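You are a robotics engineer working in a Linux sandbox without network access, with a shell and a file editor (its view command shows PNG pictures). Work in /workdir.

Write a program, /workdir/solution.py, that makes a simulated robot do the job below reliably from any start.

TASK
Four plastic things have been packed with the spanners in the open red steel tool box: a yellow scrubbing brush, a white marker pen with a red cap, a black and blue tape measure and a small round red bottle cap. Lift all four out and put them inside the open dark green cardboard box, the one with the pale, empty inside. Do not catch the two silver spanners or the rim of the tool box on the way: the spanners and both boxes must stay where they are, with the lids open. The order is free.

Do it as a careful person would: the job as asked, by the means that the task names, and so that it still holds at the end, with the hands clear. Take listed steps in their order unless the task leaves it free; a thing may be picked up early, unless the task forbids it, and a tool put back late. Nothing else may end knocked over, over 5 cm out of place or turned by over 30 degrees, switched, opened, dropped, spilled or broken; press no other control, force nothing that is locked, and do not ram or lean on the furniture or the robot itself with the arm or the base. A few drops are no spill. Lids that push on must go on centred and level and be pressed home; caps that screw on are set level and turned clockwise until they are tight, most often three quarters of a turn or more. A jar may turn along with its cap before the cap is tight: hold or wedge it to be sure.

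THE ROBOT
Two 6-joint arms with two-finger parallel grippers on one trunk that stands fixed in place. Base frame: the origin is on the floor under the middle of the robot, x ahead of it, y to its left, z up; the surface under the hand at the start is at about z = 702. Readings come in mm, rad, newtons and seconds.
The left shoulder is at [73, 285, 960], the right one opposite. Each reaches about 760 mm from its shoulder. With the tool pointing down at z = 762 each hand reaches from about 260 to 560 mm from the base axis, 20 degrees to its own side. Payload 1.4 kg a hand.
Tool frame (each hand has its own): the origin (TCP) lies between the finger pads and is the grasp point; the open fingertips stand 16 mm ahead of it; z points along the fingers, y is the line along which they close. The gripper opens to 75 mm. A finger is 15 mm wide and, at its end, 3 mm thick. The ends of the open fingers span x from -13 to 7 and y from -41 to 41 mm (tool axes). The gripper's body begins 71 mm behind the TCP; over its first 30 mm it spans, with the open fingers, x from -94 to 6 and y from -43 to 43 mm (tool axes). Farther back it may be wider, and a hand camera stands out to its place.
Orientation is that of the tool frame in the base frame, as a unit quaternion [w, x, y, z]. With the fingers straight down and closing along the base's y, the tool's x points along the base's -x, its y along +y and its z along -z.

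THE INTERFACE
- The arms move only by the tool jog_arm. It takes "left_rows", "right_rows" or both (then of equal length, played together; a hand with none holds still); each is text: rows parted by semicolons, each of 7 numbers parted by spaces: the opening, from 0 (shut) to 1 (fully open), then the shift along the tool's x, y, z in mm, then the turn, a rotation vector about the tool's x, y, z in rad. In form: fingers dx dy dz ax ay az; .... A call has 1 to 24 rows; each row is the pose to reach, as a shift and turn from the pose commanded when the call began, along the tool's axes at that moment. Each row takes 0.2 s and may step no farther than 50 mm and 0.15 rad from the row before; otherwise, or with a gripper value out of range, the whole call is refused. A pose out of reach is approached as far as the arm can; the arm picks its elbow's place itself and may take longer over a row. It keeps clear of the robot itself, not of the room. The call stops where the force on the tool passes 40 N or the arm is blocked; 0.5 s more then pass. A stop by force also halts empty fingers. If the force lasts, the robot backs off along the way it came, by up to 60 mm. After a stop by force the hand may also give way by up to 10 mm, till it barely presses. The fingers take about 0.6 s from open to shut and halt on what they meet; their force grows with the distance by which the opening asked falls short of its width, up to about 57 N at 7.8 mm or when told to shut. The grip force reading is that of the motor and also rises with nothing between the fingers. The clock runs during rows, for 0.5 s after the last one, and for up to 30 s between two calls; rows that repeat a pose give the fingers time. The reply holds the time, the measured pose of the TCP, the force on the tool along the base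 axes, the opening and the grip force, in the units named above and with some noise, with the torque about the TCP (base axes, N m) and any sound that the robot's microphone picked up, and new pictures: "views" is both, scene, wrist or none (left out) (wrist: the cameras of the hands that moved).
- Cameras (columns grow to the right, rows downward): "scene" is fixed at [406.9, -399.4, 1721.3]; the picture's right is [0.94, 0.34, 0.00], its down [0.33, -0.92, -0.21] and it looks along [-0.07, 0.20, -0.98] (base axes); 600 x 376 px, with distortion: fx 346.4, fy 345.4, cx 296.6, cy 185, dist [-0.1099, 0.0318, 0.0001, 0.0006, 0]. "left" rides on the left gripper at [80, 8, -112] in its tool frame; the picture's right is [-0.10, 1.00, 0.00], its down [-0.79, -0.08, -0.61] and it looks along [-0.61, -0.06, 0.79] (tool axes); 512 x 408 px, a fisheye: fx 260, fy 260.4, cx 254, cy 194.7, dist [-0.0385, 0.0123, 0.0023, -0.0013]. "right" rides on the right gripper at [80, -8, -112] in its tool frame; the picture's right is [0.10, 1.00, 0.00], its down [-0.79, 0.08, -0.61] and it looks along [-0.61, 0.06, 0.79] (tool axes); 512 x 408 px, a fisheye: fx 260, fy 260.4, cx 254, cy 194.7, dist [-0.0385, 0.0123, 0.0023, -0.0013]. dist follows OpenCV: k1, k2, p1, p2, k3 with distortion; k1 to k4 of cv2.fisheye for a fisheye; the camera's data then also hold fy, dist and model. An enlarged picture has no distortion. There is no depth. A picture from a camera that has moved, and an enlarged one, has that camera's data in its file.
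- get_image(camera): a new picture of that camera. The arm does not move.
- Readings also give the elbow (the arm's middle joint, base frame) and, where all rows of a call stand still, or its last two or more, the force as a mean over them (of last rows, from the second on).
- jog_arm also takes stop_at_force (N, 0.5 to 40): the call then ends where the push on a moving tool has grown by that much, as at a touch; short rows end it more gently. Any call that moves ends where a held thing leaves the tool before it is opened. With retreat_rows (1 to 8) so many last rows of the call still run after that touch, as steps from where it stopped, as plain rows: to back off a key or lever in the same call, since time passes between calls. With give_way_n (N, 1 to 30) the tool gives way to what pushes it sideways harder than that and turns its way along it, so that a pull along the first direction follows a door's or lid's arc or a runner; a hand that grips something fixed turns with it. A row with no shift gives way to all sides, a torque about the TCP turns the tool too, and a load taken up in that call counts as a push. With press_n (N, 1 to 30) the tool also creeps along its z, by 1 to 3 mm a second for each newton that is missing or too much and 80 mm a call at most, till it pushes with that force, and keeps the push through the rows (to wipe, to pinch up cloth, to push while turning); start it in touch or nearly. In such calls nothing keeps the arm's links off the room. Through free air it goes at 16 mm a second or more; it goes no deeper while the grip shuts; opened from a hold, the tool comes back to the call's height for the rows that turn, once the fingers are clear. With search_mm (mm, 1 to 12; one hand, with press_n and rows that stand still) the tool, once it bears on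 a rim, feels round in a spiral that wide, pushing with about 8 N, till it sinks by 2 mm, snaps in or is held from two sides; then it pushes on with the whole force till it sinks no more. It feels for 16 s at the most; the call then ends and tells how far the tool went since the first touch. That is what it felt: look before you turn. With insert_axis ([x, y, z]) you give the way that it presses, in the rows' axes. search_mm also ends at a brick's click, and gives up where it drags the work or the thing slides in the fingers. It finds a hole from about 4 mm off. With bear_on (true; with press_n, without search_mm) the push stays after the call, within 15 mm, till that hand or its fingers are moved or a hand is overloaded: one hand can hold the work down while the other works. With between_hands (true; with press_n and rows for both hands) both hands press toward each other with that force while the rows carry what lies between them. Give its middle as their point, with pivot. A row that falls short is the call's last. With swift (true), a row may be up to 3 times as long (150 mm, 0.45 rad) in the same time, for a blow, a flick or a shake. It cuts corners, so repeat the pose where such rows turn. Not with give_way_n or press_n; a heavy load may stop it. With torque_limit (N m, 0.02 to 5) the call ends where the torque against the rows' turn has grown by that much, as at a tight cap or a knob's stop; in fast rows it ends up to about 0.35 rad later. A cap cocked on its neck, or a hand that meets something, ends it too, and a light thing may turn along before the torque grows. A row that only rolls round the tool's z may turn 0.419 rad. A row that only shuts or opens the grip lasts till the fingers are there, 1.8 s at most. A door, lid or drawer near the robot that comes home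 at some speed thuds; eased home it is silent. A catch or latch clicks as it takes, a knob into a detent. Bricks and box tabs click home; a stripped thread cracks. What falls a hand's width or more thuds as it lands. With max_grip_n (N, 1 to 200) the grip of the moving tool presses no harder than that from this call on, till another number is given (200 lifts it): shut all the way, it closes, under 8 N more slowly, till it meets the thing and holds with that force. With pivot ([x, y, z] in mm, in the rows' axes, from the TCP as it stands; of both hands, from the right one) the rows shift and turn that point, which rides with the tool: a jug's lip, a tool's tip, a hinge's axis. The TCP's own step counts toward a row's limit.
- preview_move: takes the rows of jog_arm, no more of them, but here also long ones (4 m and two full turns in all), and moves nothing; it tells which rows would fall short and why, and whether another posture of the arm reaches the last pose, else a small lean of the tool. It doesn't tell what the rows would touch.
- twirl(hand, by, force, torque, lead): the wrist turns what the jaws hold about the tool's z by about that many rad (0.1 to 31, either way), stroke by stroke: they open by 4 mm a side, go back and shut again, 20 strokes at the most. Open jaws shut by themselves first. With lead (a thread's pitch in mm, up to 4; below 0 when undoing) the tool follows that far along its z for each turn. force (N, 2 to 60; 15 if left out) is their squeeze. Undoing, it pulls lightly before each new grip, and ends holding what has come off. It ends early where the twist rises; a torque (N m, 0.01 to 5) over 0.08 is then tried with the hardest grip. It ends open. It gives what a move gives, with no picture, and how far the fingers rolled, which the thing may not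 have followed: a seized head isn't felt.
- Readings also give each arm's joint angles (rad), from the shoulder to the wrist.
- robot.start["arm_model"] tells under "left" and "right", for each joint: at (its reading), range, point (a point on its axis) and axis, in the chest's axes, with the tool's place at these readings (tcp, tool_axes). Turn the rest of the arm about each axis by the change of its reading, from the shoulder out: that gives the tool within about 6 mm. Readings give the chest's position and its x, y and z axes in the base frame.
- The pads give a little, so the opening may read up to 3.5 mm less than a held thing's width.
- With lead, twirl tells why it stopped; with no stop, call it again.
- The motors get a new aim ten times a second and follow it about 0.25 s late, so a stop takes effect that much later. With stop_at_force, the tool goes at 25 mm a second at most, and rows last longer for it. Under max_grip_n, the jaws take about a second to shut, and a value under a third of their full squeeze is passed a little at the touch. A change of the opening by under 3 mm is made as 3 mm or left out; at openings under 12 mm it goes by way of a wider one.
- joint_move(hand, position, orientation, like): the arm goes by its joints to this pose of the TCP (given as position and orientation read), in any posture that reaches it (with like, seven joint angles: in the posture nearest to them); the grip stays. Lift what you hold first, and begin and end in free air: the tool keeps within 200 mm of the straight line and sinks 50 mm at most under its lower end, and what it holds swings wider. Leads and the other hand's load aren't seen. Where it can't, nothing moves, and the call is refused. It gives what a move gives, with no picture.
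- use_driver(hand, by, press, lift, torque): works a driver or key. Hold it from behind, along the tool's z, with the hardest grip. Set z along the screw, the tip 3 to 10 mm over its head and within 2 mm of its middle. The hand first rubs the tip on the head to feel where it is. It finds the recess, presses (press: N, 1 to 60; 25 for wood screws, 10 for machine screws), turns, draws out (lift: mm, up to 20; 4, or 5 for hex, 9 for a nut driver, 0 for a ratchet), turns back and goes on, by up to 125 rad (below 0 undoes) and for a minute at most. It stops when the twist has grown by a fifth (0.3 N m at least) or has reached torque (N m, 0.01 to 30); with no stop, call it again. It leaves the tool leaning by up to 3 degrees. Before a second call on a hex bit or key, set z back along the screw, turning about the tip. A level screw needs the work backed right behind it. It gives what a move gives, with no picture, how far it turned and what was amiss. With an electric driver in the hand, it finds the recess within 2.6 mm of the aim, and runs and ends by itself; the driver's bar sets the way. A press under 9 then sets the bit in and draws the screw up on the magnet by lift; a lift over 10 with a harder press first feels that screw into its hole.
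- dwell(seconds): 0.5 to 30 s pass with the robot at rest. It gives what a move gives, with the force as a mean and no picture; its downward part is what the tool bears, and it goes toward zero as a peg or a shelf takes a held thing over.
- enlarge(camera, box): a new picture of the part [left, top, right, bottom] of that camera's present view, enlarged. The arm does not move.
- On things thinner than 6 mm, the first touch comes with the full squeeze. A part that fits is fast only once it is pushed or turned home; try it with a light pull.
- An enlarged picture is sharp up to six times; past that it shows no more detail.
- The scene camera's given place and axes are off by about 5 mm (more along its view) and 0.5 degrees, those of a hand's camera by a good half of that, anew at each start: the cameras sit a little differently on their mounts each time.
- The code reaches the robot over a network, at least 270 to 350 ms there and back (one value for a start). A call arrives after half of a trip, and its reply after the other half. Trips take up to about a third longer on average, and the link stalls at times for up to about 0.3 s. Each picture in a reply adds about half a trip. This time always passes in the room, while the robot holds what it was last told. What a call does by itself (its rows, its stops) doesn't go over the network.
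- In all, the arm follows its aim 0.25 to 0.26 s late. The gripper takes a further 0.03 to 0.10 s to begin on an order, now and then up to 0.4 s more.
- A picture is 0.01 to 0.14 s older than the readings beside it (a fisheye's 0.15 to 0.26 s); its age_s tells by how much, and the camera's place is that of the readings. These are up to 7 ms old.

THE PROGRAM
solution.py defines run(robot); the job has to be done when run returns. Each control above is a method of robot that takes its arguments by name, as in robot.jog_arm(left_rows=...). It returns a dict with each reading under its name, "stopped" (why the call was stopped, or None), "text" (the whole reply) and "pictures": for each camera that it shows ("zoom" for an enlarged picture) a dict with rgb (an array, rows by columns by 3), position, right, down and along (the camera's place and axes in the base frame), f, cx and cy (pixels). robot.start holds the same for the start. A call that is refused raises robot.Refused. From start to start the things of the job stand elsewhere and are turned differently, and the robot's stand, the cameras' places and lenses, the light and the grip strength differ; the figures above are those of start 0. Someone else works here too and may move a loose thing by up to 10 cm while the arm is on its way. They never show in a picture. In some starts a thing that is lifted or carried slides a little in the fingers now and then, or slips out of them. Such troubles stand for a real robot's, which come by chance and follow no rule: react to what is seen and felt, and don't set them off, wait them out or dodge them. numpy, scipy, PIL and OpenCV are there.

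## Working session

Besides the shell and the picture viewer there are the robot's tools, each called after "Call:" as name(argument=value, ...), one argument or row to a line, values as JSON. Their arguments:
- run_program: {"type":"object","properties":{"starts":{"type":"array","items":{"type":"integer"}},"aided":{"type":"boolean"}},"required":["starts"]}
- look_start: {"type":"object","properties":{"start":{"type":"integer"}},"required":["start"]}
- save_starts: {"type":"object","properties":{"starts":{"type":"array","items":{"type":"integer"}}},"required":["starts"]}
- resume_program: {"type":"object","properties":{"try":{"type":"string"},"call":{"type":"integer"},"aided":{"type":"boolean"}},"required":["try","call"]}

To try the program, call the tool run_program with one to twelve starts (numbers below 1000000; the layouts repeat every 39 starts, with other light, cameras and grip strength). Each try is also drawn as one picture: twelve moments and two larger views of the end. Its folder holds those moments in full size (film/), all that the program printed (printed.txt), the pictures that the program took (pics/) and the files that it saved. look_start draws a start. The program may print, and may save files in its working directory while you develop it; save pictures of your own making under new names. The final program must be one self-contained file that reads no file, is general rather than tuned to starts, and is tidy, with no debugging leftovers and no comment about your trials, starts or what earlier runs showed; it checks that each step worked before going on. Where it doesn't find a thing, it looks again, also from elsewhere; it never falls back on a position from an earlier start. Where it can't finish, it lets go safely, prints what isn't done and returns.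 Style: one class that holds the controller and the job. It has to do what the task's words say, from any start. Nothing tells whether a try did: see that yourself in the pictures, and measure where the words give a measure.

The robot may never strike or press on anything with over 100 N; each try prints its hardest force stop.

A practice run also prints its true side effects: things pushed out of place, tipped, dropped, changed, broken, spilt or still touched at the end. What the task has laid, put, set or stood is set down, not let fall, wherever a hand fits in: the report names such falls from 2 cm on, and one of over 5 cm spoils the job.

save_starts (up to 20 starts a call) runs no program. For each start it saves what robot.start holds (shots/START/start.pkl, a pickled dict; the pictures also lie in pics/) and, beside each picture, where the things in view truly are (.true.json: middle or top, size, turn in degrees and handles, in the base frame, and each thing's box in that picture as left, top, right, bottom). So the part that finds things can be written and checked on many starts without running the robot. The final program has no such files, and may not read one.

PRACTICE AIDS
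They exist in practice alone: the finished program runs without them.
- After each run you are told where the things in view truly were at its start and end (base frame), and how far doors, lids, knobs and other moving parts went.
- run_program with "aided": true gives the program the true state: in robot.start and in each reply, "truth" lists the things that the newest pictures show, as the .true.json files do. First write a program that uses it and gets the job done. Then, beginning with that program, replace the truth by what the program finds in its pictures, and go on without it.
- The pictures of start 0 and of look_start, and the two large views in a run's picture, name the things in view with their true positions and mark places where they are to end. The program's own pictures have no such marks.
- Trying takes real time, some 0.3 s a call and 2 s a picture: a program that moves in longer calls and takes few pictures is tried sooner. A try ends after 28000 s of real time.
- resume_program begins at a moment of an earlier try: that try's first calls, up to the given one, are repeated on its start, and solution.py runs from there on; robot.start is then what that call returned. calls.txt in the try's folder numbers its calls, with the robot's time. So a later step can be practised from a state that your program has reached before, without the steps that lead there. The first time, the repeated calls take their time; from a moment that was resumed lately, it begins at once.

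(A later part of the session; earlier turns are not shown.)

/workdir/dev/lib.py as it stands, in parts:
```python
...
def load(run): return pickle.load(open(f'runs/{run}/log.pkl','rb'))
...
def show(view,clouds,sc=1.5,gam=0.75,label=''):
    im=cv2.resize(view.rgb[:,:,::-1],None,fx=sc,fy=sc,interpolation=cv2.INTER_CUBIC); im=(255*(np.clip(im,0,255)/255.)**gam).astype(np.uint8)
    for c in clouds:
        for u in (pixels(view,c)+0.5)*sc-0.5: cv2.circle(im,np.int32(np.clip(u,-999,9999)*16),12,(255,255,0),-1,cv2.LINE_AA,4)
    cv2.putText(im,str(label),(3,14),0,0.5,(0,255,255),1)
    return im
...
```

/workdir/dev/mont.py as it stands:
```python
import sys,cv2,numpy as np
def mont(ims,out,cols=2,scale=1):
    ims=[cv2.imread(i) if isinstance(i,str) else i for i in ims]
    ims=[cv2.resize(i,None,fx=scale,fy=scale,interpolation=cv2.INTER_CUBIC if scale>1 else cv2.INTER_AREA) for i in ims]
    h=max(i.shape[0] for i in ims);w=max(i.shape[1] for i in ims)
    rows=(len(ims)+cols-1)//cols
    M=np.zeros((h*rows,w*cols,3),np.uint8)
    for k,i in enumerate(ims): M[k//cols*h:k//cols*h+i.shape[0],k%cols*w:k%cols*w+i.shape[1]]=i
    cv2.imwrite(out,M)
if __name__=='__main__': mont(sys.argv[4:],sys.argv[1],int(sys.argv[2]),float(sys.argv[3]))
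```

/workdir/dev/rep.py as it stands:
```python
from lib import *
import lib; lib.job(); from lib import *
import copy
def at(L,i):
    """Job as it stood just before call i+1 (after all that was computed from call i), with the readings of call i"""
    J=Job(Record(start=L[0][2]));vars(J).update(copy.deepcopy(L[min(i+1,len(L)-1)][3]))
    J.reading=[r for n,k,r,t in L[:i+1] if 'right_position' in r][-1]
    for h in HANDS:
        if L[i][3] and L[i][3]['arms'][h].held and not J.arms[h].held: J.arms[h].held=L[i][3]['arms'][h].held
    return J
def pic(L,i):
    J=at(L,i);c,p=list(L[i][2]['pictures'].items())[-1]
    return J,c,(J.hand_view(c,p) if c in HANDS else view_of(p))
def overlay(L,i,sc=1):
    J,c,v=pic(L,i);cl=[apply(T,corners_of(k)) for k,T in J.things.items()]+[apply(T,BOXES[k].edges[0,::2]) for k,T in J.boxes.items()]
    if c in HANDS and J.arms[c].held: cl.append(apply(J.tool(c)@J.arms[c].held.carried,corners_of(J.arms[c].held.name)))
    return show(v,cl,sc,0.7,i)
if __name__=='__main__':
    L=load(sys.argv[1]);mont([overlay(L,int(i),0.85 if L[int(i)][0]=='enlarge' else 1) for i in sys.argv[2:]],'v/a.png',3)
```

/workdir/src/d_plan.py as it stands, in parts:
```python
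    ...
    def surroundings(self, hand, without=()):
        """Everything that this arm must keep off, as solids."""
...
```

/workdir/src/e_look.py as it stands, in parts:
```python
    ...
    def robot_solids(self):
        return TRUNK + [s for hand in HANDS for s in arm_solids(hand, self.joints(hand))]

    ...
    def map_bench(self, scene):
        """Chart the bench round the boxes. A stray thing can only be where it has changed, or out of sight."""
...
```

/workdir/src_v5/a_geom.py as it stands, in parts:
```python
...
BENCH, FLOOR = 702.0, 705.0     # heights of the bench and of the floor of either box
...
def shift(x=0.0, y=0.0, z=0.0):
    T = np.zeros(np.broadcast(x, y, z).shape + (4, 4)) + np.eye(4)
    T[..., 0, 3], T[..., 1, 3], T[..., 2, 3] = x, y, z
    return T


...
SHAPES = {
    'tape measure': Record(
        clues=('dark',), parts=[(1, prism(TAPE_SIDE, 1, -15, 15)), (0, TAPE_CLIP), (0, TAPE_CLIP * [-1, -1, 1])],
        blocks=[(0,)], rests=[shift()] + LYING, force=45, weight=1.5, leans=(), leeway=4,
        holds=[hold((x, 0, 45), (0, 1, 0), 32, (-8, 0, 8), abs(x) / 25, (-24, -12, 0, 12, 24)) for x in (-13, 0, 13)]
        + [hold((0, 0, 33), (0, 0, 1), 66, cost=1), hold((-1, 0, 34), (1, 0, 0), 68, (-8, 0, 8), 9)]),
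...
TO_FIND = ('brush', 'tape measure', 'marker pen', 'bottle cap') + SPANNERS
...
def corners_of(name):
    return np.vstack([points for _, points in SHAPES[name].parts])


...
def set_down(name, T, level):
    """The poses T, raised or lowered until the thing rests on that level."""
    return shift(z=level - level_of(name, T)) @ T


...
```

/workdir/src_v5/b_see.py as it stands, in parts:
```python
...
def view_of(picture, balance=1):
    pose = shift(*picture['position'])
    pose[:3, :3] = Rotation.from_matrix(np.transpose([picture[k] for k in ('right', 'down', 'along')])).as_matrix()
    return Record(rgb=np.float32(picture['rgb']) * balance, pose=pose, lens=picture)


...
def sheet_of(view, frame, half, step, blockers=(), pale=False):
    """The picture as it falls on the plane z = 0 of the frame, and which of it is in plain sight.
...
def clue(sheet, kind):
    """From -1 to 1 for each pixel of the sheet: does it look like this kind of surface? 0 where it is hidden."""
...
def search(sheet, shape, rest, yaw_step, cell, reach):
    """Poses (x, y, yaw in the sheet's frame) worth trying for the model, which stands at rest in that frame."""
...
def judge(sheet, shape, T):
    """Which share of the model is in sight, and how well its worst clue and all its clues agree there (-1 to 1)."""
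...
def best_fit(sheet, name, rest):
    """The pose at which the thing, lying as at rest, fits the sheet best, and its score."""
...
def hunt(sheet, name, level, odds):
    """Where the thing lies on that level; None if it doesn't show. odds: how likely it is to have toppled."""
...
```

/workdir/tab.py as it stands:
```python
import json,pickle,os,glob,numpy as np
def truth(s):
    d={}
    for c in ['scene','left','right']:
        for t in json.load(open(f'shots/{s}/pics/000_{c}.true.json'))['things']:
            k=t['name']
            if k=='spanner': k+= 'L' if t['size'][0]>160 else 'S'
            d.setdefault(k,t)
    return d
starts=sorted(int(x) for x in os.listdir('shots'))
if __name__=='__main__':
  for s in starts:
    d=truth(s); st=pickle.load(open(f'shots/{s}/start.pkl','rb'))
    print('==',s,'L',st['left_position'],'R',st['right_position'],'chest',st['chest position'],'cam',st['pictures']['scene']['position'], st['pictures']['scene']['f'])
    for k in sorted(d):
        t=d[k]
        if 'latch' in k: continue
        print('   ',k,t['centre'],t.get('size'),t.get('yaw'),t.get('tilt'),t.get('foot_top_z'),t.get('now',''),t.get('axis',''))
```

Call:
run_program(
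  starts=[0,1,2,3,22,37,41,44],
)

```text
start 0: the program ran to its end; ended at 434 s after 103 calls; force stops 0; side effects: none; picture: runs/017_start0/film.png
truly, at the start (base frame, mm): scrubbing brush middle [560.0, -79.0, 747.0], turned -90.0 degrees; green brake pad box middle [373.0, -418.0, 737.0], turned -71.0 degrees; marker pen middle [440.0, -82.0, 714.0], turned -90.0 degrees; tape measure middle [329.0, -42.0, 738.0], turned -90.0 degrees; lid middle [330.0, -132.0, 716.0], turned -90.0 degrees; spanner middle [505.0, -45.0, 709.0], turned -90.0 degrees; spanner middle [390.0, -72.0, 708.0], turned -90.0 degrees; tool box lid middle [450.0, 104.0, 896.0], turned to 100.0 degrees (shut 0.0, open 100.0); left tool box latch middle [310.0, -191.0, 764.0], turned to 0.0 degrees (shut 0.0, open 60.0); green brake pad box lid middle [526.0, -368.0, 840.0], turned to 150.0 degrees (shut 0.0, open 150.0); red tool box middle [450.0, -62.0, 740.0], turned 0.0 degrees; fuel bottle cap middle [650.0, -350.0, 886.0], turned -90.0 degrees; right tool box latch middle [590.0, -191.0, 764.0], turned to 0.0 degrees (shut 0.0, open 60.0); fuel bottle middle [650.0, -350.0, 797.0], turned -90.0 degrees
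truly, at the end (base frame, mm): scrubbing brush middle [403.0, -391.0, 747.0], turned -74.0 degrees; green brake pad box middle [373.0, -418.0, 737.0], turned -71.0 degrees; marker pen middle [369.0, -440.0, 714.0], turned 135.0 degrees; tape measure middle [358.0, -479.0, 738.0], turned 134.0 degrees; lid middle [338.0, -356.0, 716.0], turned 103.0 degrees; spanner middle [505.0, -45.0, 709.0], turned -90.0 degrees; spanner middle [390.0, -72.0, 708.0], turned -90.0 degrees
truly, parts that move: tool box lid turns from 0 (shut) to 100 (open) degrees: 100 at the start, 100 to 100 on the way, 100 at the end; left tool box latch turns from 0 (shut) to 60 (open) degrees: 0 at the start, 0 to 0 on the way, 0 at the end; green brake pad box lid turns from 0 (shut) to 150 (open) degrees: 150 at the start, 150 to 150 on the way, 150 at the end; right tool box latch turns from 0 (shut) to 60 (open) degrees: 0 at the start, 0 to 0 on the way, 0 at the end; parts scale tare button slides from 0 (shut) to 2 (open) mm: -0 at the start, -0 to -0 on the way, -0 at the end
Trouble: the right arm was stopped: stopped in row 11 (right hand): the held thing left the tool; the commanded pose is now the measured one
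All four things are in the green box.

start 1: the program ran to its end; ended at 409 s after 95 calls; force stops 0; side effects: none; picture: runs/017_start1/film.png
truly, at the start (base frame, mm): scrubbing brush middle [512.0, 3.0, 747.0], turned -90.0 degrees; green brake pad box middle [344.0, -266.0, 737.0], turned -111.0 degrees; marker pen middle [392.0, 0.0, 714.0], turned -90.0 degrees; tape measure middle [282.0, 40.0, 738.0], turned -90.0 degrees; lid middle [282.0, -50.0, 716.0], turned -90.0 degrees; spanner middle [457.0, 37.0, 709.0], turned -90.0 degrees; spanner middle [342.0, 10.0, 708.0], turned -90.0 degrees; tool box lid middle [402.0, 186.0, 896.0], turned to 100.0 degrees (shut 0.0, open 100.0); green brake pad box lid middle [494.0, -326.0, 840.0], turned to 150.0 degrees (shut 0.0, open 150.0); left tool box latch middle [262.0, -109.0, 764.0], turned to 0.0 degrees (shut 0.0, open 60.0); red tool box middle [402.0, 20.0, 740.0], turned 0.0 degrees; right tool box latch middle [542.0, -109.0, 764.0], turned to 0.0 degrees (shut 0.0, open 60.0); fuel bottle cap middle [650.0, -300.0, 886.0], turned -90.0 degrees; fuel bottle middle [650.0, -300.0, 797.0], turned -90.0 degrees
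truly, at the end (base frame, mm): scrubbing brush middle [349.0, -262.0, 747.0], turned -116.0 degrees; green brake pad box middle [342.0, -265.0, 737.0], turned -111.0 degrees; marker pen middle [293.0, -215.0, 715.0], turned 68.0 degrees; tape measure middle [324.0, -214.0, 738.0], turned -119.0 degrees; lid middle [287.0, -322.0, 716.0], turned -91.0 degrees; spanner middle [457.0, 37.0, 709.0], turned -90.0 degrees; spanner middle [342.0, 10.0, 708.0], turned -90.0 degrees; tool box lid middle [402.0, 186.0, 896.0], turned to 100.0 degrees (shut 0.0, open 100.0)
truly, parts that move: tool box lid turns from 0 (shut) to 100 (open) degrees: 100 at the start, 100 to 100 on the way, 100 at the end; green brake pad box lid turns from 0 (shut) to 150 (open) degrees: 150 at the start, 150 to 150 on the way, 150 at the end; left tool box latch turns from 0 (shut) to 60 (open) degrees: 0 at the start, 0 to 0 on the way, 0 at the end; right tool box latch turns from 0 (shut) to 60 (open) degrees: 0 at the start, 0 to 0 on the way, 0 at the end; parts scale tare button slides from 0 (shut) to 2 (open) mm: -0 at the start, -0 to -0 on the way, -0 at the end
All four things are in the green box.

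start 2: the program ran to its end; ended at 432 s after 97 calls; force stops 0; side effects: none; picture: runs/017_start2/film.png
truly, at the start (base frame, mm): scrubbing brush middle [612.0, 3.0, 747.0], turned -90.0 degrees; green brake pad box middle [380.0, -330.0, 737.0], turned 1.0 degrees; marker pen middle [492.0, 0.0, 714.0], turned -90.0 degrees; tape measure middle [381.0, 40.0, 738.0], turned -90.0 degrees; lid middle [382.0, -50.0, 716.0], turned -90.0 degrees; spanner middle [557.0, 37.0, 709.0], turned -90.0 degrees; spanner middle [442.0, 10.0, 708.0], turned -90.0 degrees; green brake pad box lid middle [377.0, -169.0, 840.0], turned to 150.0 degrees (shut 0.0, open 150.0); left tool box latch middle [362.0, -109.0, 764.0], turned to 0.0 degrees (shut 0.0, open 60.0); fuel bottle cap middle [600.0, -300.0, 886.0], turned -90.0 degrees; tool box lid middle [502.0, 186.0, 896.0], turned to 100.0 degrees (shut 0.0, open 100.0); fuel bottle middle [600.0, -300.0, 797.0], turned -90.0 degrees; red tool box middle [502.0, 20.0, 740.0], turned 0.0 degrees; right tool box latch middle [642.0, -109.0, 764.0], turned to 0.0 degrees (shut 0.0, open 60.0); funnel middle [620.0, -440.0, 752.0], turned -90.0 degrees
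truly, at the end (base frame, mm): scrubbing brush middle [391.0, -296.0, 747.0], turned -173.0 degrees; green brake pad box middle [380.0, -330.0, 737.0], turned 1.0 degrees; marker pen middle [402.0, -381.0, 714.0], turned 1.0 degrees; tape measure middle [424.0, -345.0, 738.0], turned -179.0 degrees; lid middle [309.0, -352.0, 716.0], turned -122.0 degrees; spanner middle [557.0, 37.0, 709.0], turned -90.0 degrees; spanner middle [442.0, 10.0, 708.0], turned -90.0 degrees
truly, parts that move: green brake pad box lid turns from 0 (shut) to 150 (open) degrees: 150 at the start, 150 to 150 on the way, 150 at the end; left tool box latch turns from 0 (shut) to 60 (open) degrees: 0 at the start, 0 to 0 on the way, 0 at the end; tool box lid turns from 0 (shut) to 100 (open) degrees: 100 at the start, 100 to 100 on the way, 100 at the end; right tool box latch turns from 0 (shut) to 60 (open) degrees: 0 at the start, 0 to 0 on the way, 0 at the end; parts scale tare button slides from 0 (shut) to 2 (open) mm: -0 at the start, -0 to -0 on the way, -0 at the end; crimper jaws turns from 0 (shut) to 6 (open) degrees: -0 at the start, -0 to -0 on the way, -0 at the end
All four things are in the green box.

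start 3: the program ran to its end; ended at 312 s after 67 calls; force stops 0; side effects: none; picture: runs/017_start3/film.png
truly, at the start (base frame, mm): scrubbing brush middle [510.0, -187.0, 747.0], turned -90.0 degrees; green brake pad box middle [421.0, -413.0, 737.0], turned -180.0 degrees; marker pen middle [390.0, -190.0, 714.0], turned -90.0 degrees; tape measure middle [279.0, -150.0, 738.0], turned -90.0 degrees; lid middle [280.0, -240.0, 716.0], turned -90.0 degrees; spanner middle [455.0, -153.0, 709.0], turned -90.0 degrees; spanner middle [340.0, -180.0, 708.0], turned -90.0 degrees; left tool box latch middle [260.0, -299.0, 764.0], turned to 0.0 degrees (shut 0.0, open 60.0); tool box lid middle [400.0, -4.0, 896.0], turned to 100.0 degrees (shut 0.0, open 100.0); red tool box middle [400.0, -170.0, 740.0], turned 0.0 degrees; green brake pad box lid middle [420.0, -574.0, 840.0], turned to 150.0 degrees (shut 0.0, open 150.0); fuel bottle cap middle [600.0, -350.0, 886.0], turned -90.0 degrees; right tool box latch middle [540.0, -299.0, 764.0], turned to 0.0 degrees (shut 0.0, open 60.0); spark plugs carton middle [565.0, 225.0, 729.0], turned -99.0 degrees; fuel bottle middle [600.0, -350.0, 797.0], turned -90.0 degrees; crimper anvil middle [518.0, 644.0, 819.0], slid to -0.0 (shut 0.0, open 11.0)
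truly, at the end (base frame, mm): scrubbing brush middle [423.0, -383.0, 747.0], turned -177.0 degrees; green brake pad box middle [421.0, -411.0, 737.0], turned 180.0 degrees; marker pen middle [427.0, -467.0, 715.0], turned 173.0 degrees; tape measure middle [467.0, -429.0, 738.0], turned -172.0 degrees; lid middle [343.0, -430.0, 716.0], turned -158.0 degrees; spanner middle [455.0, -153.0, 709.0], turned -90.0 degrees; spanner middle [340.0, -180.0, 708.0], turned -90.0 degrees; green brake pad box lid middle [419.0, -573.0, 840.0], turned to 150.0 degrees (shut 0.0, open 150.0); left tool box latch middle [260.0, -299.0, 764.0], turned to 0.0 degrees (shut 0.0, open 60.0)
truly, parts that move: left tool box latch turns from 0 (shut) to 60 (open) degrees: 0 at the start, 0 to 0 on the way, 0 at the end; tool box lid turns from 0 (shut) to 100 (open) degrees: 100 at the start, 100 to 100 on the way, 100 at the end; green brake pad box lid turns from 0 (shut) to 150 (open) degrees: 150 at the start, 150 to 150 on the way, 150 at the end; right tool box latch turns from 0 (shut) to 60 (open) degrees: 0 at the start, 0 to 0 on the way, 0 at the end; crimper anvil slides from 0 (shut) to 11 (open) mm: -0 at the start, -0 to -0 on the way, -0 at the end; parts scale tare button slides from 0 (shut) to 2 (open) mm: -0 at the start, -0 to -0 on the way, -0 at the end
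All four things are in the green box.

start 22: the program ran to its end; ended at 399 s after 93 calls; force stops 0; side effects: none; picture: runs/017_start22/film.png
truly, at the start (base frame, mm): scrubbing brush middle [497.0, -47.0, 747.0], turned -90.0 degrees; green brake pad box middle [334.0, -345.0, 737.0], turned -63.0 degrees; marker pen middle [377.0, -50.0, 714.0], turned -90.0 degrees; tape measure middle [267.0, -10.0, 738.0], turned -90.0 degrees; lid middle [267.0, -100.0, 716.0], turned -90.0 degrees; spanner middle [442.0, -13.0, 709.0], turned -90.0 degrees; spanner middle [327.0, -40.0, 708.0], turned -90.0 degrees; green brake pad box lid middle [478.0, -273.0, 840.0], turned to 150.0 degrees (shut 0.0, open 150.0); left tool box latch middle [247.0, -159.0, 764.0], turned to 0.0 degrees (shut 0.0, open 60.0); tool box lid middle [387.0, 136.0, 896.0], turned to 100.0 degrees (shut 0.0, open 100.0); right tool box latch middle [527.0, -159.0, 764.0], turned to 0.0 degrees (shut 0.0, open 60.0); red tool box middle [387.0, -30.0, 740.0], turned 0.0 degrees; fuel bottle cap middle [650.0, -350.0, 886.0], turned -90.0 degrees; crimper anvil middle [569.0, 644.0, 819.0], slid to -0.0 (shut 0.0, open 11.0); fuel bottle middle [650.0, -350.0, 797.0], turned -90.0 degrees; rubber mallet middle [444.0, 603.0, 732.0], turned -126.0 degrees
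truly, at the end (base frame, mm): scrubbing brush middle [369.0, -330.0, 747.0], turned -68.0 degrees; green brake pad box middle [331.0, -338.0, 737.0], turned -64.0 degrees; marker pen middle [320.0, -327.0, 714.0], turned 113.0 degrees; tape measure middle [274.0, -288.0, 738.0], turned 112.0 degrees; lid middle [312.0, -387.0, 716.0], turned -140.0 degrees; spanner middle [442.0, -13.0, 709.0], turned -90.0 degrees; spanner middle [327.0, -40.0, 708.0], turned -90.0 degrees
truly, parts that move: green brake pad box lid turns from 0 (shut) to 150 (open) degrees: 150 at the start, 150 to 150 on the way, 150 at the end; left tool box latch turns from 0 (shut) to 60 (open) degrees: 0 at the start, 0 to 0 on the way, 0 at the end; tool box lid turns from 0 (shut) to 100 (open) degrees: 100 at the start, 100 to 100 on the way, 100 at the end; right tool box latch turns from 0 (shut) to 60 (open) degrees: 0 at the start, 0 to 0 on the way, 0 at the end; crimper anvil slides from 0 (shut) to 11 (open) mm: -0 at the start, -0 to -0 on the way, -0 at the end; crimper jaws turns from 0 (shut) to 6 (open) degrees: -0 at the start, -0 to -0 on the way, -0 at the end; parts scale tare button slides from 0 (shut) to 2 (open) mm: -0 at the start, -0 to -0 on the way, -0 at the end
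All four things are in the green box.

start 37: the program ran to its end; ended at 1052 s after 191 calls; force stops 0; side effects: none; picture: runs/017_start37/film.png
truly, at the start (base frame, mm): scrubbing brush middle [560.0, -103.0, 747.0], turned -90.0 degrees; green brake pad box middle [466.0, -417.0, 737.0], turned 14.0 degrees; marker pen middle [440.0, -106.0, 714.0], turned -90.0 degrees; tape measure middle [329.0, -66.0, 738.0], turned -90.0 degrees; lid middle [330.0, -156.0, 716.0], turned -90.0 degrees; spanner middle [505.0, -69.0, 709.0], turned -90.0 degrees; spanner middle [390.0, -96.0, 708.0], turned -90.0 degrees; green brake pad box lid middle [427.0, -260.0, 840.0], turned to 150.0 degrees (shut 0.0, open 150.0); left tool box latch middle [310.0, -215.0, 764.0], turned to 0.0 degrees (shut 0.0, open 60.0); tool box lid middle [450.0, 80.0, 896.0], turned to 100.0 degrees (shut 0.0, open 100.0); fuel bottle cap middle [650.0, -300.0, 886.0], turned -90.0 degrees; right tool box latch middle [590.0, -215.0, 764.0], turned to 0.0 degrees (shut 0.0, open 60.0); red tool box middle [450.0, -86.0, 740.0], turned 0.0 degrees; fuel bottle middle [650.0, -300.0, 797.0], turned -90.0 degrees; spark plugs carton middle [615.0, 275.0, 729.0], turned -99.0 degrees; funnel middle [670.0, -440.0, 752.0], turned -90.0 degrees
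truly, at the end (base frame, mm): scrubbing brush middle [497.0, -400.0, 747.0], turned 61.0 degrees; green brake pad box middle [466.0, -417.0, 737.0], turned 14.0 degrees; marker pen middle [423.0, -405.0, 714.0], turned -135.0 degrees; tape measure middle [530.0, -437.0, 738.0], turned 57.0 degrees; lid middle [412.0, -473.0, 716.0], turned -64.0 degrees; spanner middle [505.0, -69.0, 709.0], turned -90.0 degrees; spanner middle [390.0, -96.0, 708.0], turned -90.0 degrees; green brake pad box lid middle [427.0, -260.0, 840.0], turned to 150.0 degrees (shut 0.0, open 150.0); left tool box latch middle [310.0, -215.0, 764.0], turned to 0.0 degrees (shut 0.0, open 60.0)
truly, parts that move: green brake pad box lid turns from 0 (shut) to 150 (open) degrees: 150 at the start, 150 to 150 on the way, 150 at the end; left tool box latch turns from 0 (shut) to 60 (open) degrees: 0 at the start, 0 to 0 on the way, 0 at the end; tool box lid turns from 0 (shut) to 100 (open) degrees: 100 at the start, 100 to 100 on the way, 100 at the end; right tool box latch turns from 0 (shut) to 60 (open) degrees: 0 at the start, 0 to 0 on the way, 0 at the end; crimper anvil slides from 0 (shut) to 11 (open) mm: -0 at the start, -0 to -0 on the way, -0 at the end; parts scale tare button slides from 0 (shut) to 2 (open) mm: -0 at the start, -0 to -0 on the way, -0 at the end
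Trouble: the right arm was stopped: stopped in row 7 (right hand): the held thing left the tool; the commanded pose is now the measured one
All four things are in the green box.

start 41: the program ran to its end; ended at 641 s after 127 calls; force stops 0; side effects: none; picture: runs/017_start41/film.png
truly, at the start (base frame, mm): scrubbing brush middle [612.0, 3.0, 747.0], turned -90.0 degrees; green brake pad box middle [380.0, -330.0, 737.0], turned 1.0 degrees; marker pen middle [492.0, 0.0, 714.0], turned -90.0 degrees; tape measure middle [381.0, 40.0, 738.0], turned -90.0 degrees; lid middle [382.0, -50.0, 716.0], turned -90.0 degrees; spanner middle [557.0, 37.0, 709.0], turned -90.0 degrees; spanner middle [442.0, 10.0, 708.0], turned -90.0 degrees; green brake pad box lid middle [377.0, -169.0, 840.0], turned to 150.0 degrees (shut 0.0, open 150.0); tool box lid middle [502.0, 186.0, 896.0], turned to 100.0 degrees (shut 0.0, open 100.0); left tool box latch middle [362.0, -109.0, 764.0], turned to 0.0 degrees (shut 0.0, open 60.0); fuel bottle cap middle [600.0, -300.0, 886.0], turned -90.0 degrees; red tool box middle [502.0, 20.0, 740.0], turned 0.0 degrees; fuel bottle middle [600.0, -300.0, 797.0], turned -90.0 degrees; right tool box latch middle [642.0, -109.0, 764.0], turned to 0.0 degrees (shut 0.0, open 60.0); funnel middle [620.0, -440.0, 752.0], turned -90.0 degrees
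truly, at the end (base frame, mm): scrubbing brush middle [406.0, -363.0, 747.0], turned 178.0 degrees; green brake pad box middle [380.0, -332.0, 737.0], turned 1.0 degrees; marker pen middle [390.0, -286.0, 714.0], turned 5.0 degrees; tape measure middle [440.0, -314.0, 738.0], turned 175.0 degrees; lid middle [449.0, -443.0, 713.0], turned 140.0 degrees; spanner middle [557.0, 37.0, 709.0], turned -90.0 degrees; spanner middle [442.0, 10.0, 708.0], turned -90.0 degrees
truly, parts that move: green brake pad box lid turns from 0 (shut) to 150 (open) degrees: 150 at the start, 150 to 150 on the way, 150 at the end; tool box lid turns from 0 (shut) to 100 (open) degrees: 100 at the start, 100 to 100 on the way, 100 at the end; left tool box latch turns from 0 (shut) to 60 (open) degrees: 0 at the start, 0 to 0 on the way, 0 at the end; right tool box latch turns from 0 (shut) to 60 (open) degrees: 0 at the start, 0 to 0 on the way, 0 at the end; parts scale tare button slides from 0 (shut) to 2 (open) mm: -0 at the start, -0 to -0 on the way, -0 at the end; crimper jaws turns from 0 (shut) to 6 (open) degrees: -0 at the start, -0 to -0 on the way, -0 at the end; crimper anvil slides from 0 (shut) to 11 (open) mm: -0 at the start, -0 to -0 on the way, -0 at the end
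Not in the green box: bottle cap

start 44: the program ran to its end; ended at 375 s after 88 calls; force stops 0; side effects: none; picture: runs/017_start44/film.png
truly, at the start (base frame, mm): scrubbing brush middle [651.0, -47.0, 747.0], turned -90.0 degrees; green brake pad box middle [420.0, -379.0, 737.0], turned 153.0 degrees; marker pen middle [531.0, -50.0, 714.0], turned -90.0 degrees; tape measure middle [420.0, -10.0, 738.0], turned -90.0 degrees; lid middle [421.0, -100.0, 716.0], turned -90.0 degrees; spanner middle [596.0, -13.0, 709.0], turned -90.0 degrees; spanner middle [481.0, -40.0, 708.0], turned -90.0 degrees; left tool box latch middle [401.0, -159.0, 764.0], turned to 0.0 degrees (shut 0.0, open 60.0); tool box lid middle [541.0, 136.0, 896.0], turned to 100.0 degrees (shut 0.0, open 100.0); green brake pad box lid middle [346.0, -522.0, 840.0], turned to 150.0 degrees (shut 0.0, open 150.0); red tool box middle [541.0, -30.0, 740.0], turned 0.0 degrees; fuel bottle cap middle [700.0, -350.0, 886.0], turned -90.0 degrees; right tool box latch middle [681.0, -159.0, 764.0], turned to 0.0 degrees (shut 0.0, open 60.0); fuel bottle middle [700.0, -350.0, 797.0], turned -90.0 degrees
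truly, at the end (base frame, mm): scrubbing brush middle [409.0, -412.0, 747.0], turned 149.0 degrees; green brake pad box middle [418.0, -383.0, 737.0], turned 154.0 degrees; marker pen middle [460.0, -345.0, 713.0], turned 157.0 degrees; tape measure middle [478.0, -392.0, 738.0], turned 154.0 degrees; lid middle [360.0, -331.0, 716.0], turned 160.0 degrees; spanner middle [596.0, -13.0, 709.0], turned -90.0 degrees; spanner middle [481.0, -40.0, 708.0], turned -90.0 degrees; green brake pad box lid middle [346.0, -527.0, 840.0], turned to 150.0 degrees (shut 0.0, open 150.0)
truly, parts that move: left tool box latch turns from 0 (shut) to 60 (open) degrees: 0 at the start, 0 to 0 on the way, 0 at the end; tool box lid turns from 0 (shut) to 100 (open) degrees: 100 at the start, 100 to 100 on the way, 100 at the end; green brake pad box lid turns from 0 (shut) to 150 (open) degrees: 150 at the start, 150 to 150 on the way, 150 at the end; right tool box latch turns from 0 (shut) to 60 (open) degrees: 0 at the start, 0 to 0 on the way, 0 at the end; parts scale tare button slides from 0 (shut) to 2 (open) mm: -0 at the start, -0 to -0 on the way, -0 at the end
All four things are in the green box.
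```

```bash
cd /workdir; ./py dev/odd.py 017; grep -H STRAY runs/017*/debug.txt | cut -c1-120; grep -v -E "recheck|register|map |box " runs/017_start41/debug.txt | cut -c1-160 | tail -32; cat /tmp/shift_all.txt
```

```text
0 5:MmarkR3/6 24:MtapeR1/9 34:put tape [-1  1  7] 40:MbottR5/10 52:put bottle [10 -1  3] 59:MbrusR4/10 75:MbrusR4/21 82:!right  row 11 (right hand): the held thing left the tool; th 87:MbrusR3/20 real 1327 cpu 230
1 5:MmarkR3/12 24:MtapeR1/5 34:put tape [2 0 9] 42:MtapeR7/11 53:put tape [ 6 -2  5] 60:MbottR3/9 77:MbrusR1/12 88:put brush [13  2  5] real 1273 cpu 228
2 5:MmarkR7/15 24:MtapeR2/5 40:MbottR6/6 65:MbottR1/8 80:MbrusR3/15 real 1298 cpu 219
22 5:MmarkR3/4 24:MtapeR1/6 41:MtapeR19/27 58:MbottR4/9 74:MbrusR3/16 real 1240 cpu 214
3 5:MmarkR4/12 22:MtapeR1/5 37:MbottR4/12 52:MbrusR1/7 61:put brush [-5  0 10] real 1061 cpu 185
37 6:MmarkR5/7 37:MtapeR1/7 49:put tape [ 19 -10  12] clash clash 63:MbottR10/27 clash clash 88:MbrusR4/39 clash 91:MbrusR3/28 98:!right  row 7 (right hand): the held thing left the tool; the clash clash 109:MbrusR4/20 clash 159:MtapeR7/37 175:MmarkR4/24 real 2564 cpu 575
41 5:MmarkR7/13 22:MtapeR2/6 41:MbottR6/7 clash clash 68:MbrusR3/19 127:!Not in the green box: bottle cap real 1797 cpu 425
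44 5:MmarkR4/9 23:MtapeR1/1 40:MtapeR1/4 55:MbottR4/10 72:MbrusR3/9 real 1211 cpu 212
runs/017_start0/debug.txt:[58 259s] STRAY brush 3 [ 425.4 -228.7  705. ]
runs/017_start0/debug.txt:[71 324s] STRAYED brush [ 425.4 -229.1  705. ]
runs/017_start1/debug.txt:[23 114s] STRAY tape measure 22 [ 516.3 -169.3  705. ]
runs/017_start1/debug.txt:[38 196s] STRAYED tape measure [ 518.3 -168.2  705. ]
runs/017_start2/debug.txt:[39 191s] STRAY bottle cap 73 [ 398.9 -445.2  716. ]
runs/017_start2/debug.txt:[54 263s] STRAYED bottle cap [ 398.2 -444.9  716. ]
runs/017_start22/debug.txt:[23 114s] STRAY tape measure 18 [ 406.  -461.9  705. ]
runs/017_start22/debug.txt:[37 190s] STRAYED tape measure [ 406.5 -460.2  705. ]
runs/017_start3/debug.txt:[52 257s] STRAY brush 0 []
runs/017_start37/debug.txt:[5 18s] STRAY marker pen 23 [ 392.6 -565.1  714.2]
runs/017_start37/debug.txt:[23 148s] STRAYED marker pen [ 394.2 -565.2  714.2]
runs/017_start41/debug.txt:[40 191s] STRAY bottle cap 97 [ 455.2 -448.7  716. ]
runs/017_start41/debug.txt:[54 264s] STRAYED bottle cap [ 455.4 -446.4  716. ]
runs/017_start44/debug.txt:[22 116s] STRAY tape measure 392 [ 519.5 -262.6  705. ]
runs/017_start44/debug.txt:[36 183s] STRAYED tape measure [ 518.6 -260.4  705. ]
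[5 19s] found tape measure steel [388.8  33.1 705. ] -95.63 1.0
[5 19s] found marker pen steel [500.2  -5.7 714.2] -90.74 1.0
[5 19s] found bottle cap steel [389.3 -55.5 716. ] -16.83 1.0
[5 19s] found long spanner steel [563.4  31.6 705. ] -91.47 1.0
[5 19s] found short spanner steel [448.8   4.3 705. ] -90.99 1.0
[5 19s] pack [('brus', 7.2), ('tape', 8.7), ('mark', 14.6), ('bott', 17.6)] 59.96
[5 19s] pack [('brus', 7.5), ('tape', 6.8), ('mark', 13.2), ('bott', 13.5)] 50.06
[5 19s] move marker pen right 7.26 13.18 width 16.5 to [ 394.7 -287.7  714.2]
[6 19s] fingers [-2.1 -3.2  2.7] 0.93
[12 92s] grip marker pen 16.0 [ 0.5  1.1 -1.1]
[16 104s] put marker pen [ 0.2 -0.3 -1.1] [-0.9, -0.3, 3.4] 16.0
[22 114s] pack [('brus', 7.9), ('tape', 6.5), ('bott', 13.1)] 33.65
[22 114s] pack [('brus', 6.4), ('tape', 6.3), ('bott', 13.7)] 33.38
[22 114s] move tape measure right 1.56 6.27 width 32 to [ 444.3 -323.   705. ]
[29 166s] grip tape measure 31.8 [2.6 0.8 1.9]
[34 180s] put tape measure [ 1.5 -0.1 -2. ] [-2.8, -0.4, 0.8] 31.8
[40 191s] pack [('brus', 10.1), ('bott', 15.6)] 27.79
[40 191s] STRAY bottle cap 97 [ 455.2 -448.7  716. ]
[41 191s] move bottle cap right 6.05 6.69 width 40 to [ 455.2 -448.7  716. ]
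[46 232s] grip bottle cap 40.5 [-1.  -0.4 -1. ]
[51 255s] put bottle cap [ 0.1  0.4 -2. ] [-1.4, 0.9, 2.6] 38.5
[54 264s] STRAYED bottle cap [ 455.4 -446.4  716. ]
[60 274s] fingers [ 1.8 -0.7 -6.2] 0.87
[68 336s] found bottle cap bench [ 649.  -118.9  713. ] -2.89 1.0
[68 336s] pack [('brus', 22.9), ('bott', 36.0)] 182.96
[68 336s] pack [('brus', 19.0), ('bott', 39.2)] 181.95
[68 336s] move brush right 2.72 19.02 width 26 to [ 407.1 -369.9  705. ]
[74 386s] grip brush 25.8 [3.  2.9 3.3]
[80 402s] put brush [ 1.7 -2.5  2.6] [-1.4, -0.8, 4.1] 24.2
[87 411s] found brush card [ 414.7 -367.2  705. ] 177.89 1.0
[127 411s] PRINT Not in the green box: bottle cap
[127 411s] end real 1797 cpu 425
0 | mark r16 3+2 | tape r32 1+7 | bott r40 4+6 | brus r26 2+12 r11 [7,5]  60s
1 | mark r16 4+9 r26 | tape r32 1+3 | bott r40 4+6 r10 | brus r26 1+8 r11 [9,10]  78s
2 | mark r16 7+5 r13 | tape r32 2+5 | bott r40 6+11 r20 | brus r26 3+8 r22 [12,8]  367s
3 | mark r16 4+7 r26 | tape r32 1+5 | bott r40 4+7 r10 | brus r26 1+8 [10,8]  422s
4 | mark r16 3+7 r26 | tape r32 1+3 | bott r40 4+7 r10 | brus r26 3+9 r11 [9,8]  375s
5 | mark r16 5+6 r19 | tape r32 1+4 | bott r40 4+8 r20 | brus r26 4+9 r22 [9,7]  446s
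6 | mark r16 4+3 | tape r32 1+7 | bott r40 4+6 | brus r26 3+12 r22 [8,5]  339s
7 | mark r16 5+7 r20 | tape r32 1+4 | bott r40 4+7 r20 | brus r26 3+9 r33 [8,8]  288s
10 | mark r16 3+3 | tape r32 1+7 | bott r40 4+7 | brus r26 1+10 [9,6]  208s
11 | mark r16 7+1 | tape r32 1+6 | bott r40 6+7 | brus r26 11+12 r45 [9,4]  137s
12 | mark r16 4+10 r26 | tape r32 1+6 | bott r40 4+7 r10 | brus r26 2+10 r22 [7,5]  109s
13 | mark r16 3+7 r26 | tape r32 1+4 | bott r40 4+7 r20 | brus r26 1+9 r11 [11,8]  124s
14 | mark r16 3+4 | tape r32 1+7 | bott r40 4+6 | brus r26 5+11 r11 [8,7]  161s
15 | mark r16 3+2 | tape r32 1+7 | bott r40 4+8 | brus r26 2+10 r22 [8,6]  171s
17 | mark r16 4+6 r26 | tape r32 1+5 | bott r40 4+7 r10 | brus r26 1+9 r11 [8,9]  159s
19 | mark r16 5+5 r19 | tape r32 1+4 | bott r40 4+7 r20 | brus r26 2+8 r22 [9,9]  163s
21 | mark r16 3+8 r26 | tape r32 1+4 | bott r40 4+6 r10 | brus r26 1+9 r11 [9,7]  140s
22 | mark r16 3+2 | tape r32 1+8 | bott r40 4+10 r10 | brus r26 2+10 [8,5]  119s
23 | mark r16 5+6 r13 | tape r32 1+4 | bott r40 4+7 r10 | brus r26 1+9 [9,7]  102s
24 | mark r16 5+8 r20 | tape r32 1+4 | bott r40 4+7 r20 | brus r26 4+8 r33 [10,8]  94s
27 | mark r16 4+7 r19 | tape r32 1+4 | bott r40 4+7 r20 | brus r26 3+8 r33 [9,8]  102s
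30 | mark r16 5+8 r20 | tape r32 1+4 | bott r40 4+7 r20 | brus r26 3+7 r33 [10,10]  125s
31 | mark r16 3+3 | tape r32 1+9 | bott r40 4+7 | brus r26 2+11 r22 [10,5]  108s
35 | mark r16 4+8 r26 | tape r32 1+4 | bott r40 4+6 r10 | brus r26 1+8 r11 [10,9]  116s
36 | mark l16 7+6 r26 | tape r68 14+10 | bott l40 11+13 r20 | brus l26 5+15 r32 [8,6]  77s
37 | mark r16 7+9 r26 | tape r32 1+4 | bott r40 5+10 r20 | brus r26 3+7 r22 [9,9]  110s
33 | mark l16 6+10 r26 | tape r68 22+4 | drag bott l 3>14 | bott r40 8+8 r20 | brus l26 7+16 r32 [6,6]  90s
```

```bash
cd /workdir && grep -v -E "recheck|register|map |box " runs/017_start37/debug.txt | cut -c1-160 | tail -n +8; echo;  grep -v -E "recheck|register|map |box " runs/017_start0/debug.txt | cut -c1-160 | tail -n +8
```

```text
[5 18s] pack [('brus', 7.2), ('tape', 12.4), ('mark', 13.2), ('bott', 12.5)] 56.44
[5 18s] STRAY marker pen 23 [ 392.6 -565.1  714.2]
[6 18s] move marker pen right 4.56 7.28 width 16.5 to [ 392.6 -565.1  714.2]
[7 18s] fingers [ 1.1  1.6 -1.3] 0.93
[14 110s] grip marker pen 15.7 [-1.1  0.2 -0.5]
[20 139s] put marker pen [ 1.2 -0.5 -0.1] [-1.5, 2.4, 4.0] 15.7
[23 148s] STRAYED marker pen [ 394.2 -565.2  714.2]
[32 191s] fingers [-1.6  0.6  1.4] 0.87
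[37 227s] pack [('brus', 6.2), ('tape', 8.6), ('mark', 23.2), ('bott', 8.7)] 56.82
[37 227s] pack [('brus', 8.0), ('tape', 7.4), ('mark', 23.2), ('bott', 8.2)] 55.2
[37 227s] move tape measure right 1.32 7.42 width 32 to [ 406.5 -409.9  705. ]
[44 287s] grip tape measure 31.9 [ 0.1 -0.9 -1.4]
[49 302s] put tape measure [19.4 -9.9 12.3] [1.5, -1.1, 8.1] 31.9
[63 373s] pack [('brus', 26.6), ('mark', 24.5), ('bott', 20.9)] 221.38
[63 373s] pack [('brus', 41.1), ('mark', 36.3), ('bott', 26.7)] 124.81
[63 373s] move bottle cap right 9.59 26.67 width 40 to [ 418.6 -478.4  716. ]
[69 419s] grip bottle cap 40.5 [ 1.1 -1.5 -0.1]
[73 432s] put bottle cap [-0.8 -1.6  0.9] [-4.1, 1.7, 2.9] 38.9
[88 510s] pack [('brus', 38.5), ('mark', 41.3)] 236.42
[88 510s] pack [('brus', 39.3), ('mark', 40.0)] 235.91
[88 510s] move brush right 3.83 39.26 width 26 to [ 490.4 -419.1  705. ]
[91 530s] pack [('brus', 27.7), ('mark', 26.7)] 246.12
[91 530s] move brush right 2.56 27.66 width 26 to [ 499.3 -414.7  705. ]
[97 589s] grip brush 25.9 [ 0.2 -1.1 -1.6]
[98 592s] PRINT Trouble: the right arm was stopped: stopped in row 7 (right hand): the held thing left the tool; the commanded pose is now the measured one
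[98 592s] 
[102 598s] found brush steel [555.8 -69.4 705. ] -95.37 1.0
[109 661s] pack [('brus', 20.4), ('mark', 25.9)] 238.05
[109 661s] pack [('brus', 19.6), ('mark', 25.8)] 237.08
[109 661s] move brush right 3.62 19.57 width 26 to [ 500.9 -410.6  705. ]
[117 713s] grip brush 25.9 [-1.  -1.4  1. ]
[122 731s] put brush [ 1.1  0.3 -1.3] [0.0, -0.4, 2.0] 25.9
[159 922s] found marker pen bench [ 402.7 -559.   711.2] -149.79 1.0
[159 922s] pack [('tape', 37.4), ('mark', 22.1)] 59.43
[159 922s] pack [('brus', 17.1), ('mark', 12.0)] 220.82
[159 922s] move tape measure right 6.69 37.36 width 32 to [ 542.5 -437.3  705. ]
[164 971s] grip tape measure 31.9 [ 0.6 -0.3 -0.8]
[168 983s] put tape measure [-1.2  1.7 -1.6] [-2.7, 0.6, 1.2] 31.9
[175 994s] move marker pen right 4.49 23.96 width 16.5 to [ 430.2 -409.6  714.2]
[181 1028s] grip marker pen 19.2 [-0.3 -0.5 -0.3]
[185 1040s] put marker pen [ 0.6  0.6 -1. ] [-1.3, 0.0, 4.3] 19.2
[191 1050s] PRINT All four things are in the green box.
[191 1050s] end real 2564 cpu 575

[5 21s] pack [('brus', 6.9), ('tape', 12.5), ('mark', 8.9), ('bott', 8.8)] 49.86
[5 21s] pack [('brus', 9.0), ('tape', 8.2), ('mark', 6.3), ('bott', 9.2)] 43.47
[5 21s] move marker pen right 3.32 6.34 width 16.5 to [ 370.7 -442.   714.2]
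[6 21s] fingers [ 4.2  2.2 -7.4] 0.93
[13 95s] grip marker pen 15.8 [-1.8 -1.8 -1.2]
[18 109s] put marker pen [1.9 0.3 1.1] [-2.1, 2.1, 7.8] 15.8
[24 118s] pack [('brus', 15.0), ('tape', 8.9), ('bott', 9.2)] 34.9
[24 118s] pack [('brus', 15.2), ('tape', 8.6), ('bott', 9.5)] 34.89
[24 118s] move tape measure right 1.25 8.63 width 32 to [ 366.  -475.9  705. ]
[29 167s] grip tape measure 31.7 [-0.1 -0.4  0.4]
[34 181s] put tape measure [-1.3  0.7  6.7] [-4.1, 0.8, 7.6] 31.7
[40 191s] pack [('brus', 16.2), ('bott', 9.7)] 26.92
[40 191s] pack [('brus', 15.7), ('bott', 9.9)] 26.52
[40 191s] move bottle cap right 4.73 9.93 width 40 to [ 331.  -354.5  716. ]
[47 236s] grip bottle cap 40.3 [-1.6 -1.  -1.2]
[52 250s] put bottle cap [ 9.5 -1.4  3.3] [0.3, 0.0, 8.9] 38.5
[58 259s] STRAY brush 3 [ 425.4 -228.7  705. ]
[59 259s] move brush right 3.67 10.38 width 26 to [ 425.4 -228.7  705. ]
[64 294s] grip brush 25.9 [-0.1 -1.5 -0.9]
[68 314s] put brush [-0.3  0.1 -2.8] [-1.3, -0.2, 2.8] 25.9
[71 324s] STRAYED brush [ 425.4 -229.1  705. ]
[75 324s] found brush bench [ 421.  -230.2  702. ] -11.02 1.0
[75 324s] move brush right 4.38 21.22 width 26 to [ 404.7 -390.1  705. ]
[81 366s] grip brush 25.6 [ 0.8  1.9 -0.1]
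[82 370s] PRINT Trouble: the right arm was stopped: stopped in row 11 (right hand): the held thing left the tool; the commanded pose is now the measured one
[82 370s] 
[87 374s] found brush bench [ 398.7 -230.2  702. ] 7.3 1.0
[87 374s] move brush right 2.68 19.93 width 26 to [ 403.1 -388.8  705. ]
[92 407s] grip brush 25.6 [ 1.1 -1.1 -0.7]
[97 422s] put brush [ 1.2 -0.5 -2.4] [1.4, -0.3, 2.9] 25.6
[103 431s] PRINT All four things are in the green box.
[103 431s] end real 1327 cpu 230
```

```bash
cd /workdir && cat > dev/t_bench.py <<'E'
from rep import *
import lib,re
ims=[]
for run in sys.argv[1:]:
    L=load(run);txt=open(f'runs/{run}/debug.txt').read();m=re.search(r'\[(\d+) \d+s\] STRAYED ([a-z ]+) \[(.*)\]',txt);i0,name,pos=int(m[1]),m[2],np.array(m[3].split(),float)
    sc=[i for i,e in enumerate(L) if e[0]=='get_image' and e[1]['camera']=='scene'];i=[k for k in sc if k>i0][0]
    J=at(L,i+2);first=view_of(L[sc[0]][2]['pictures']['scene'],J.balance['scene']);scene=view_of(L[i][2]['pictures']['scene'],J.balance['scene'])
    J.first_scene=first;J.zoom=lambda p:view_of(L[i+3][2]['pictures']['zoom'],J.balance['scene']);J.things.pop(name,0);J.map_bench(scene);ch=J.charts['bench']
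    fixtures=J.robot_solids()+J.surroundings(None,TO_FIND)[1:]
    frame=ch.frame@shift(z=np.ptp(corners_of(name)[:,2])/2)
    sheet=sheet_of(ch.view,frame,ch.half,2.0,fixtures,True);s0=sheet.seen.copy();sheet.seen*=cv2.resize(ch.suspect,sheet.seen.shape[::-1])
    T,v=best_fit(sheet,name,set_down(name,shift(),BENCH));print(run,name,pos,T is not None and (T[:3,3],round(v),np.round(judge(sheet,SHAPES[name],T),2).tolist()),hunt(sheet,name,BENCH,0.7) is not None)
    ims+=[show(ch.view,[pos[None]],0.85,0.7,run),cv2.resize(np.uint8(np.dstack([s0*100,sheet.seen*100,128+127*clue(sheet,SHAPES[name].clues[0])]))[::-1],(320,320)),cv2.resize(np.uint8(np.clip(sheet.rgb[::-1,:,::-1],0,255)),(320,320))]
mont(ims,'v/a.png',3)
E
./py dev/t_bench.py 017_start41 017_start2 017_start37 017_start22
```

```text
017_start41 bottle cap [ 455.4 -446.4  716. ] (array([593.3,  94.1, 713. ]), 1919, [1.0099999904632568, 0.9700000286102295, 0.9700000286102295]) False
017_start2 bottle cap [ 398.2 -444.9  716. ] (array([347.9,  74.4, 713. ]), 1648, [1.0199999809265137, 1.0, 1.0]) False
017_start37 marker pen [ 394.2 -565.2  714.2] (array([ 150.2, -527.8,  711.2]), 1575, [0.5400000214576721, -0.8199999928474426, 0.9700000286102295]) False
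017_start22 tape measure [ 406.5 -460.2  705. ] (array([ 404.6, -449.8,  702. ]), 2420, [0.6800000071525574, 0.9300000071525574, 0.9300000071525574]) True
```

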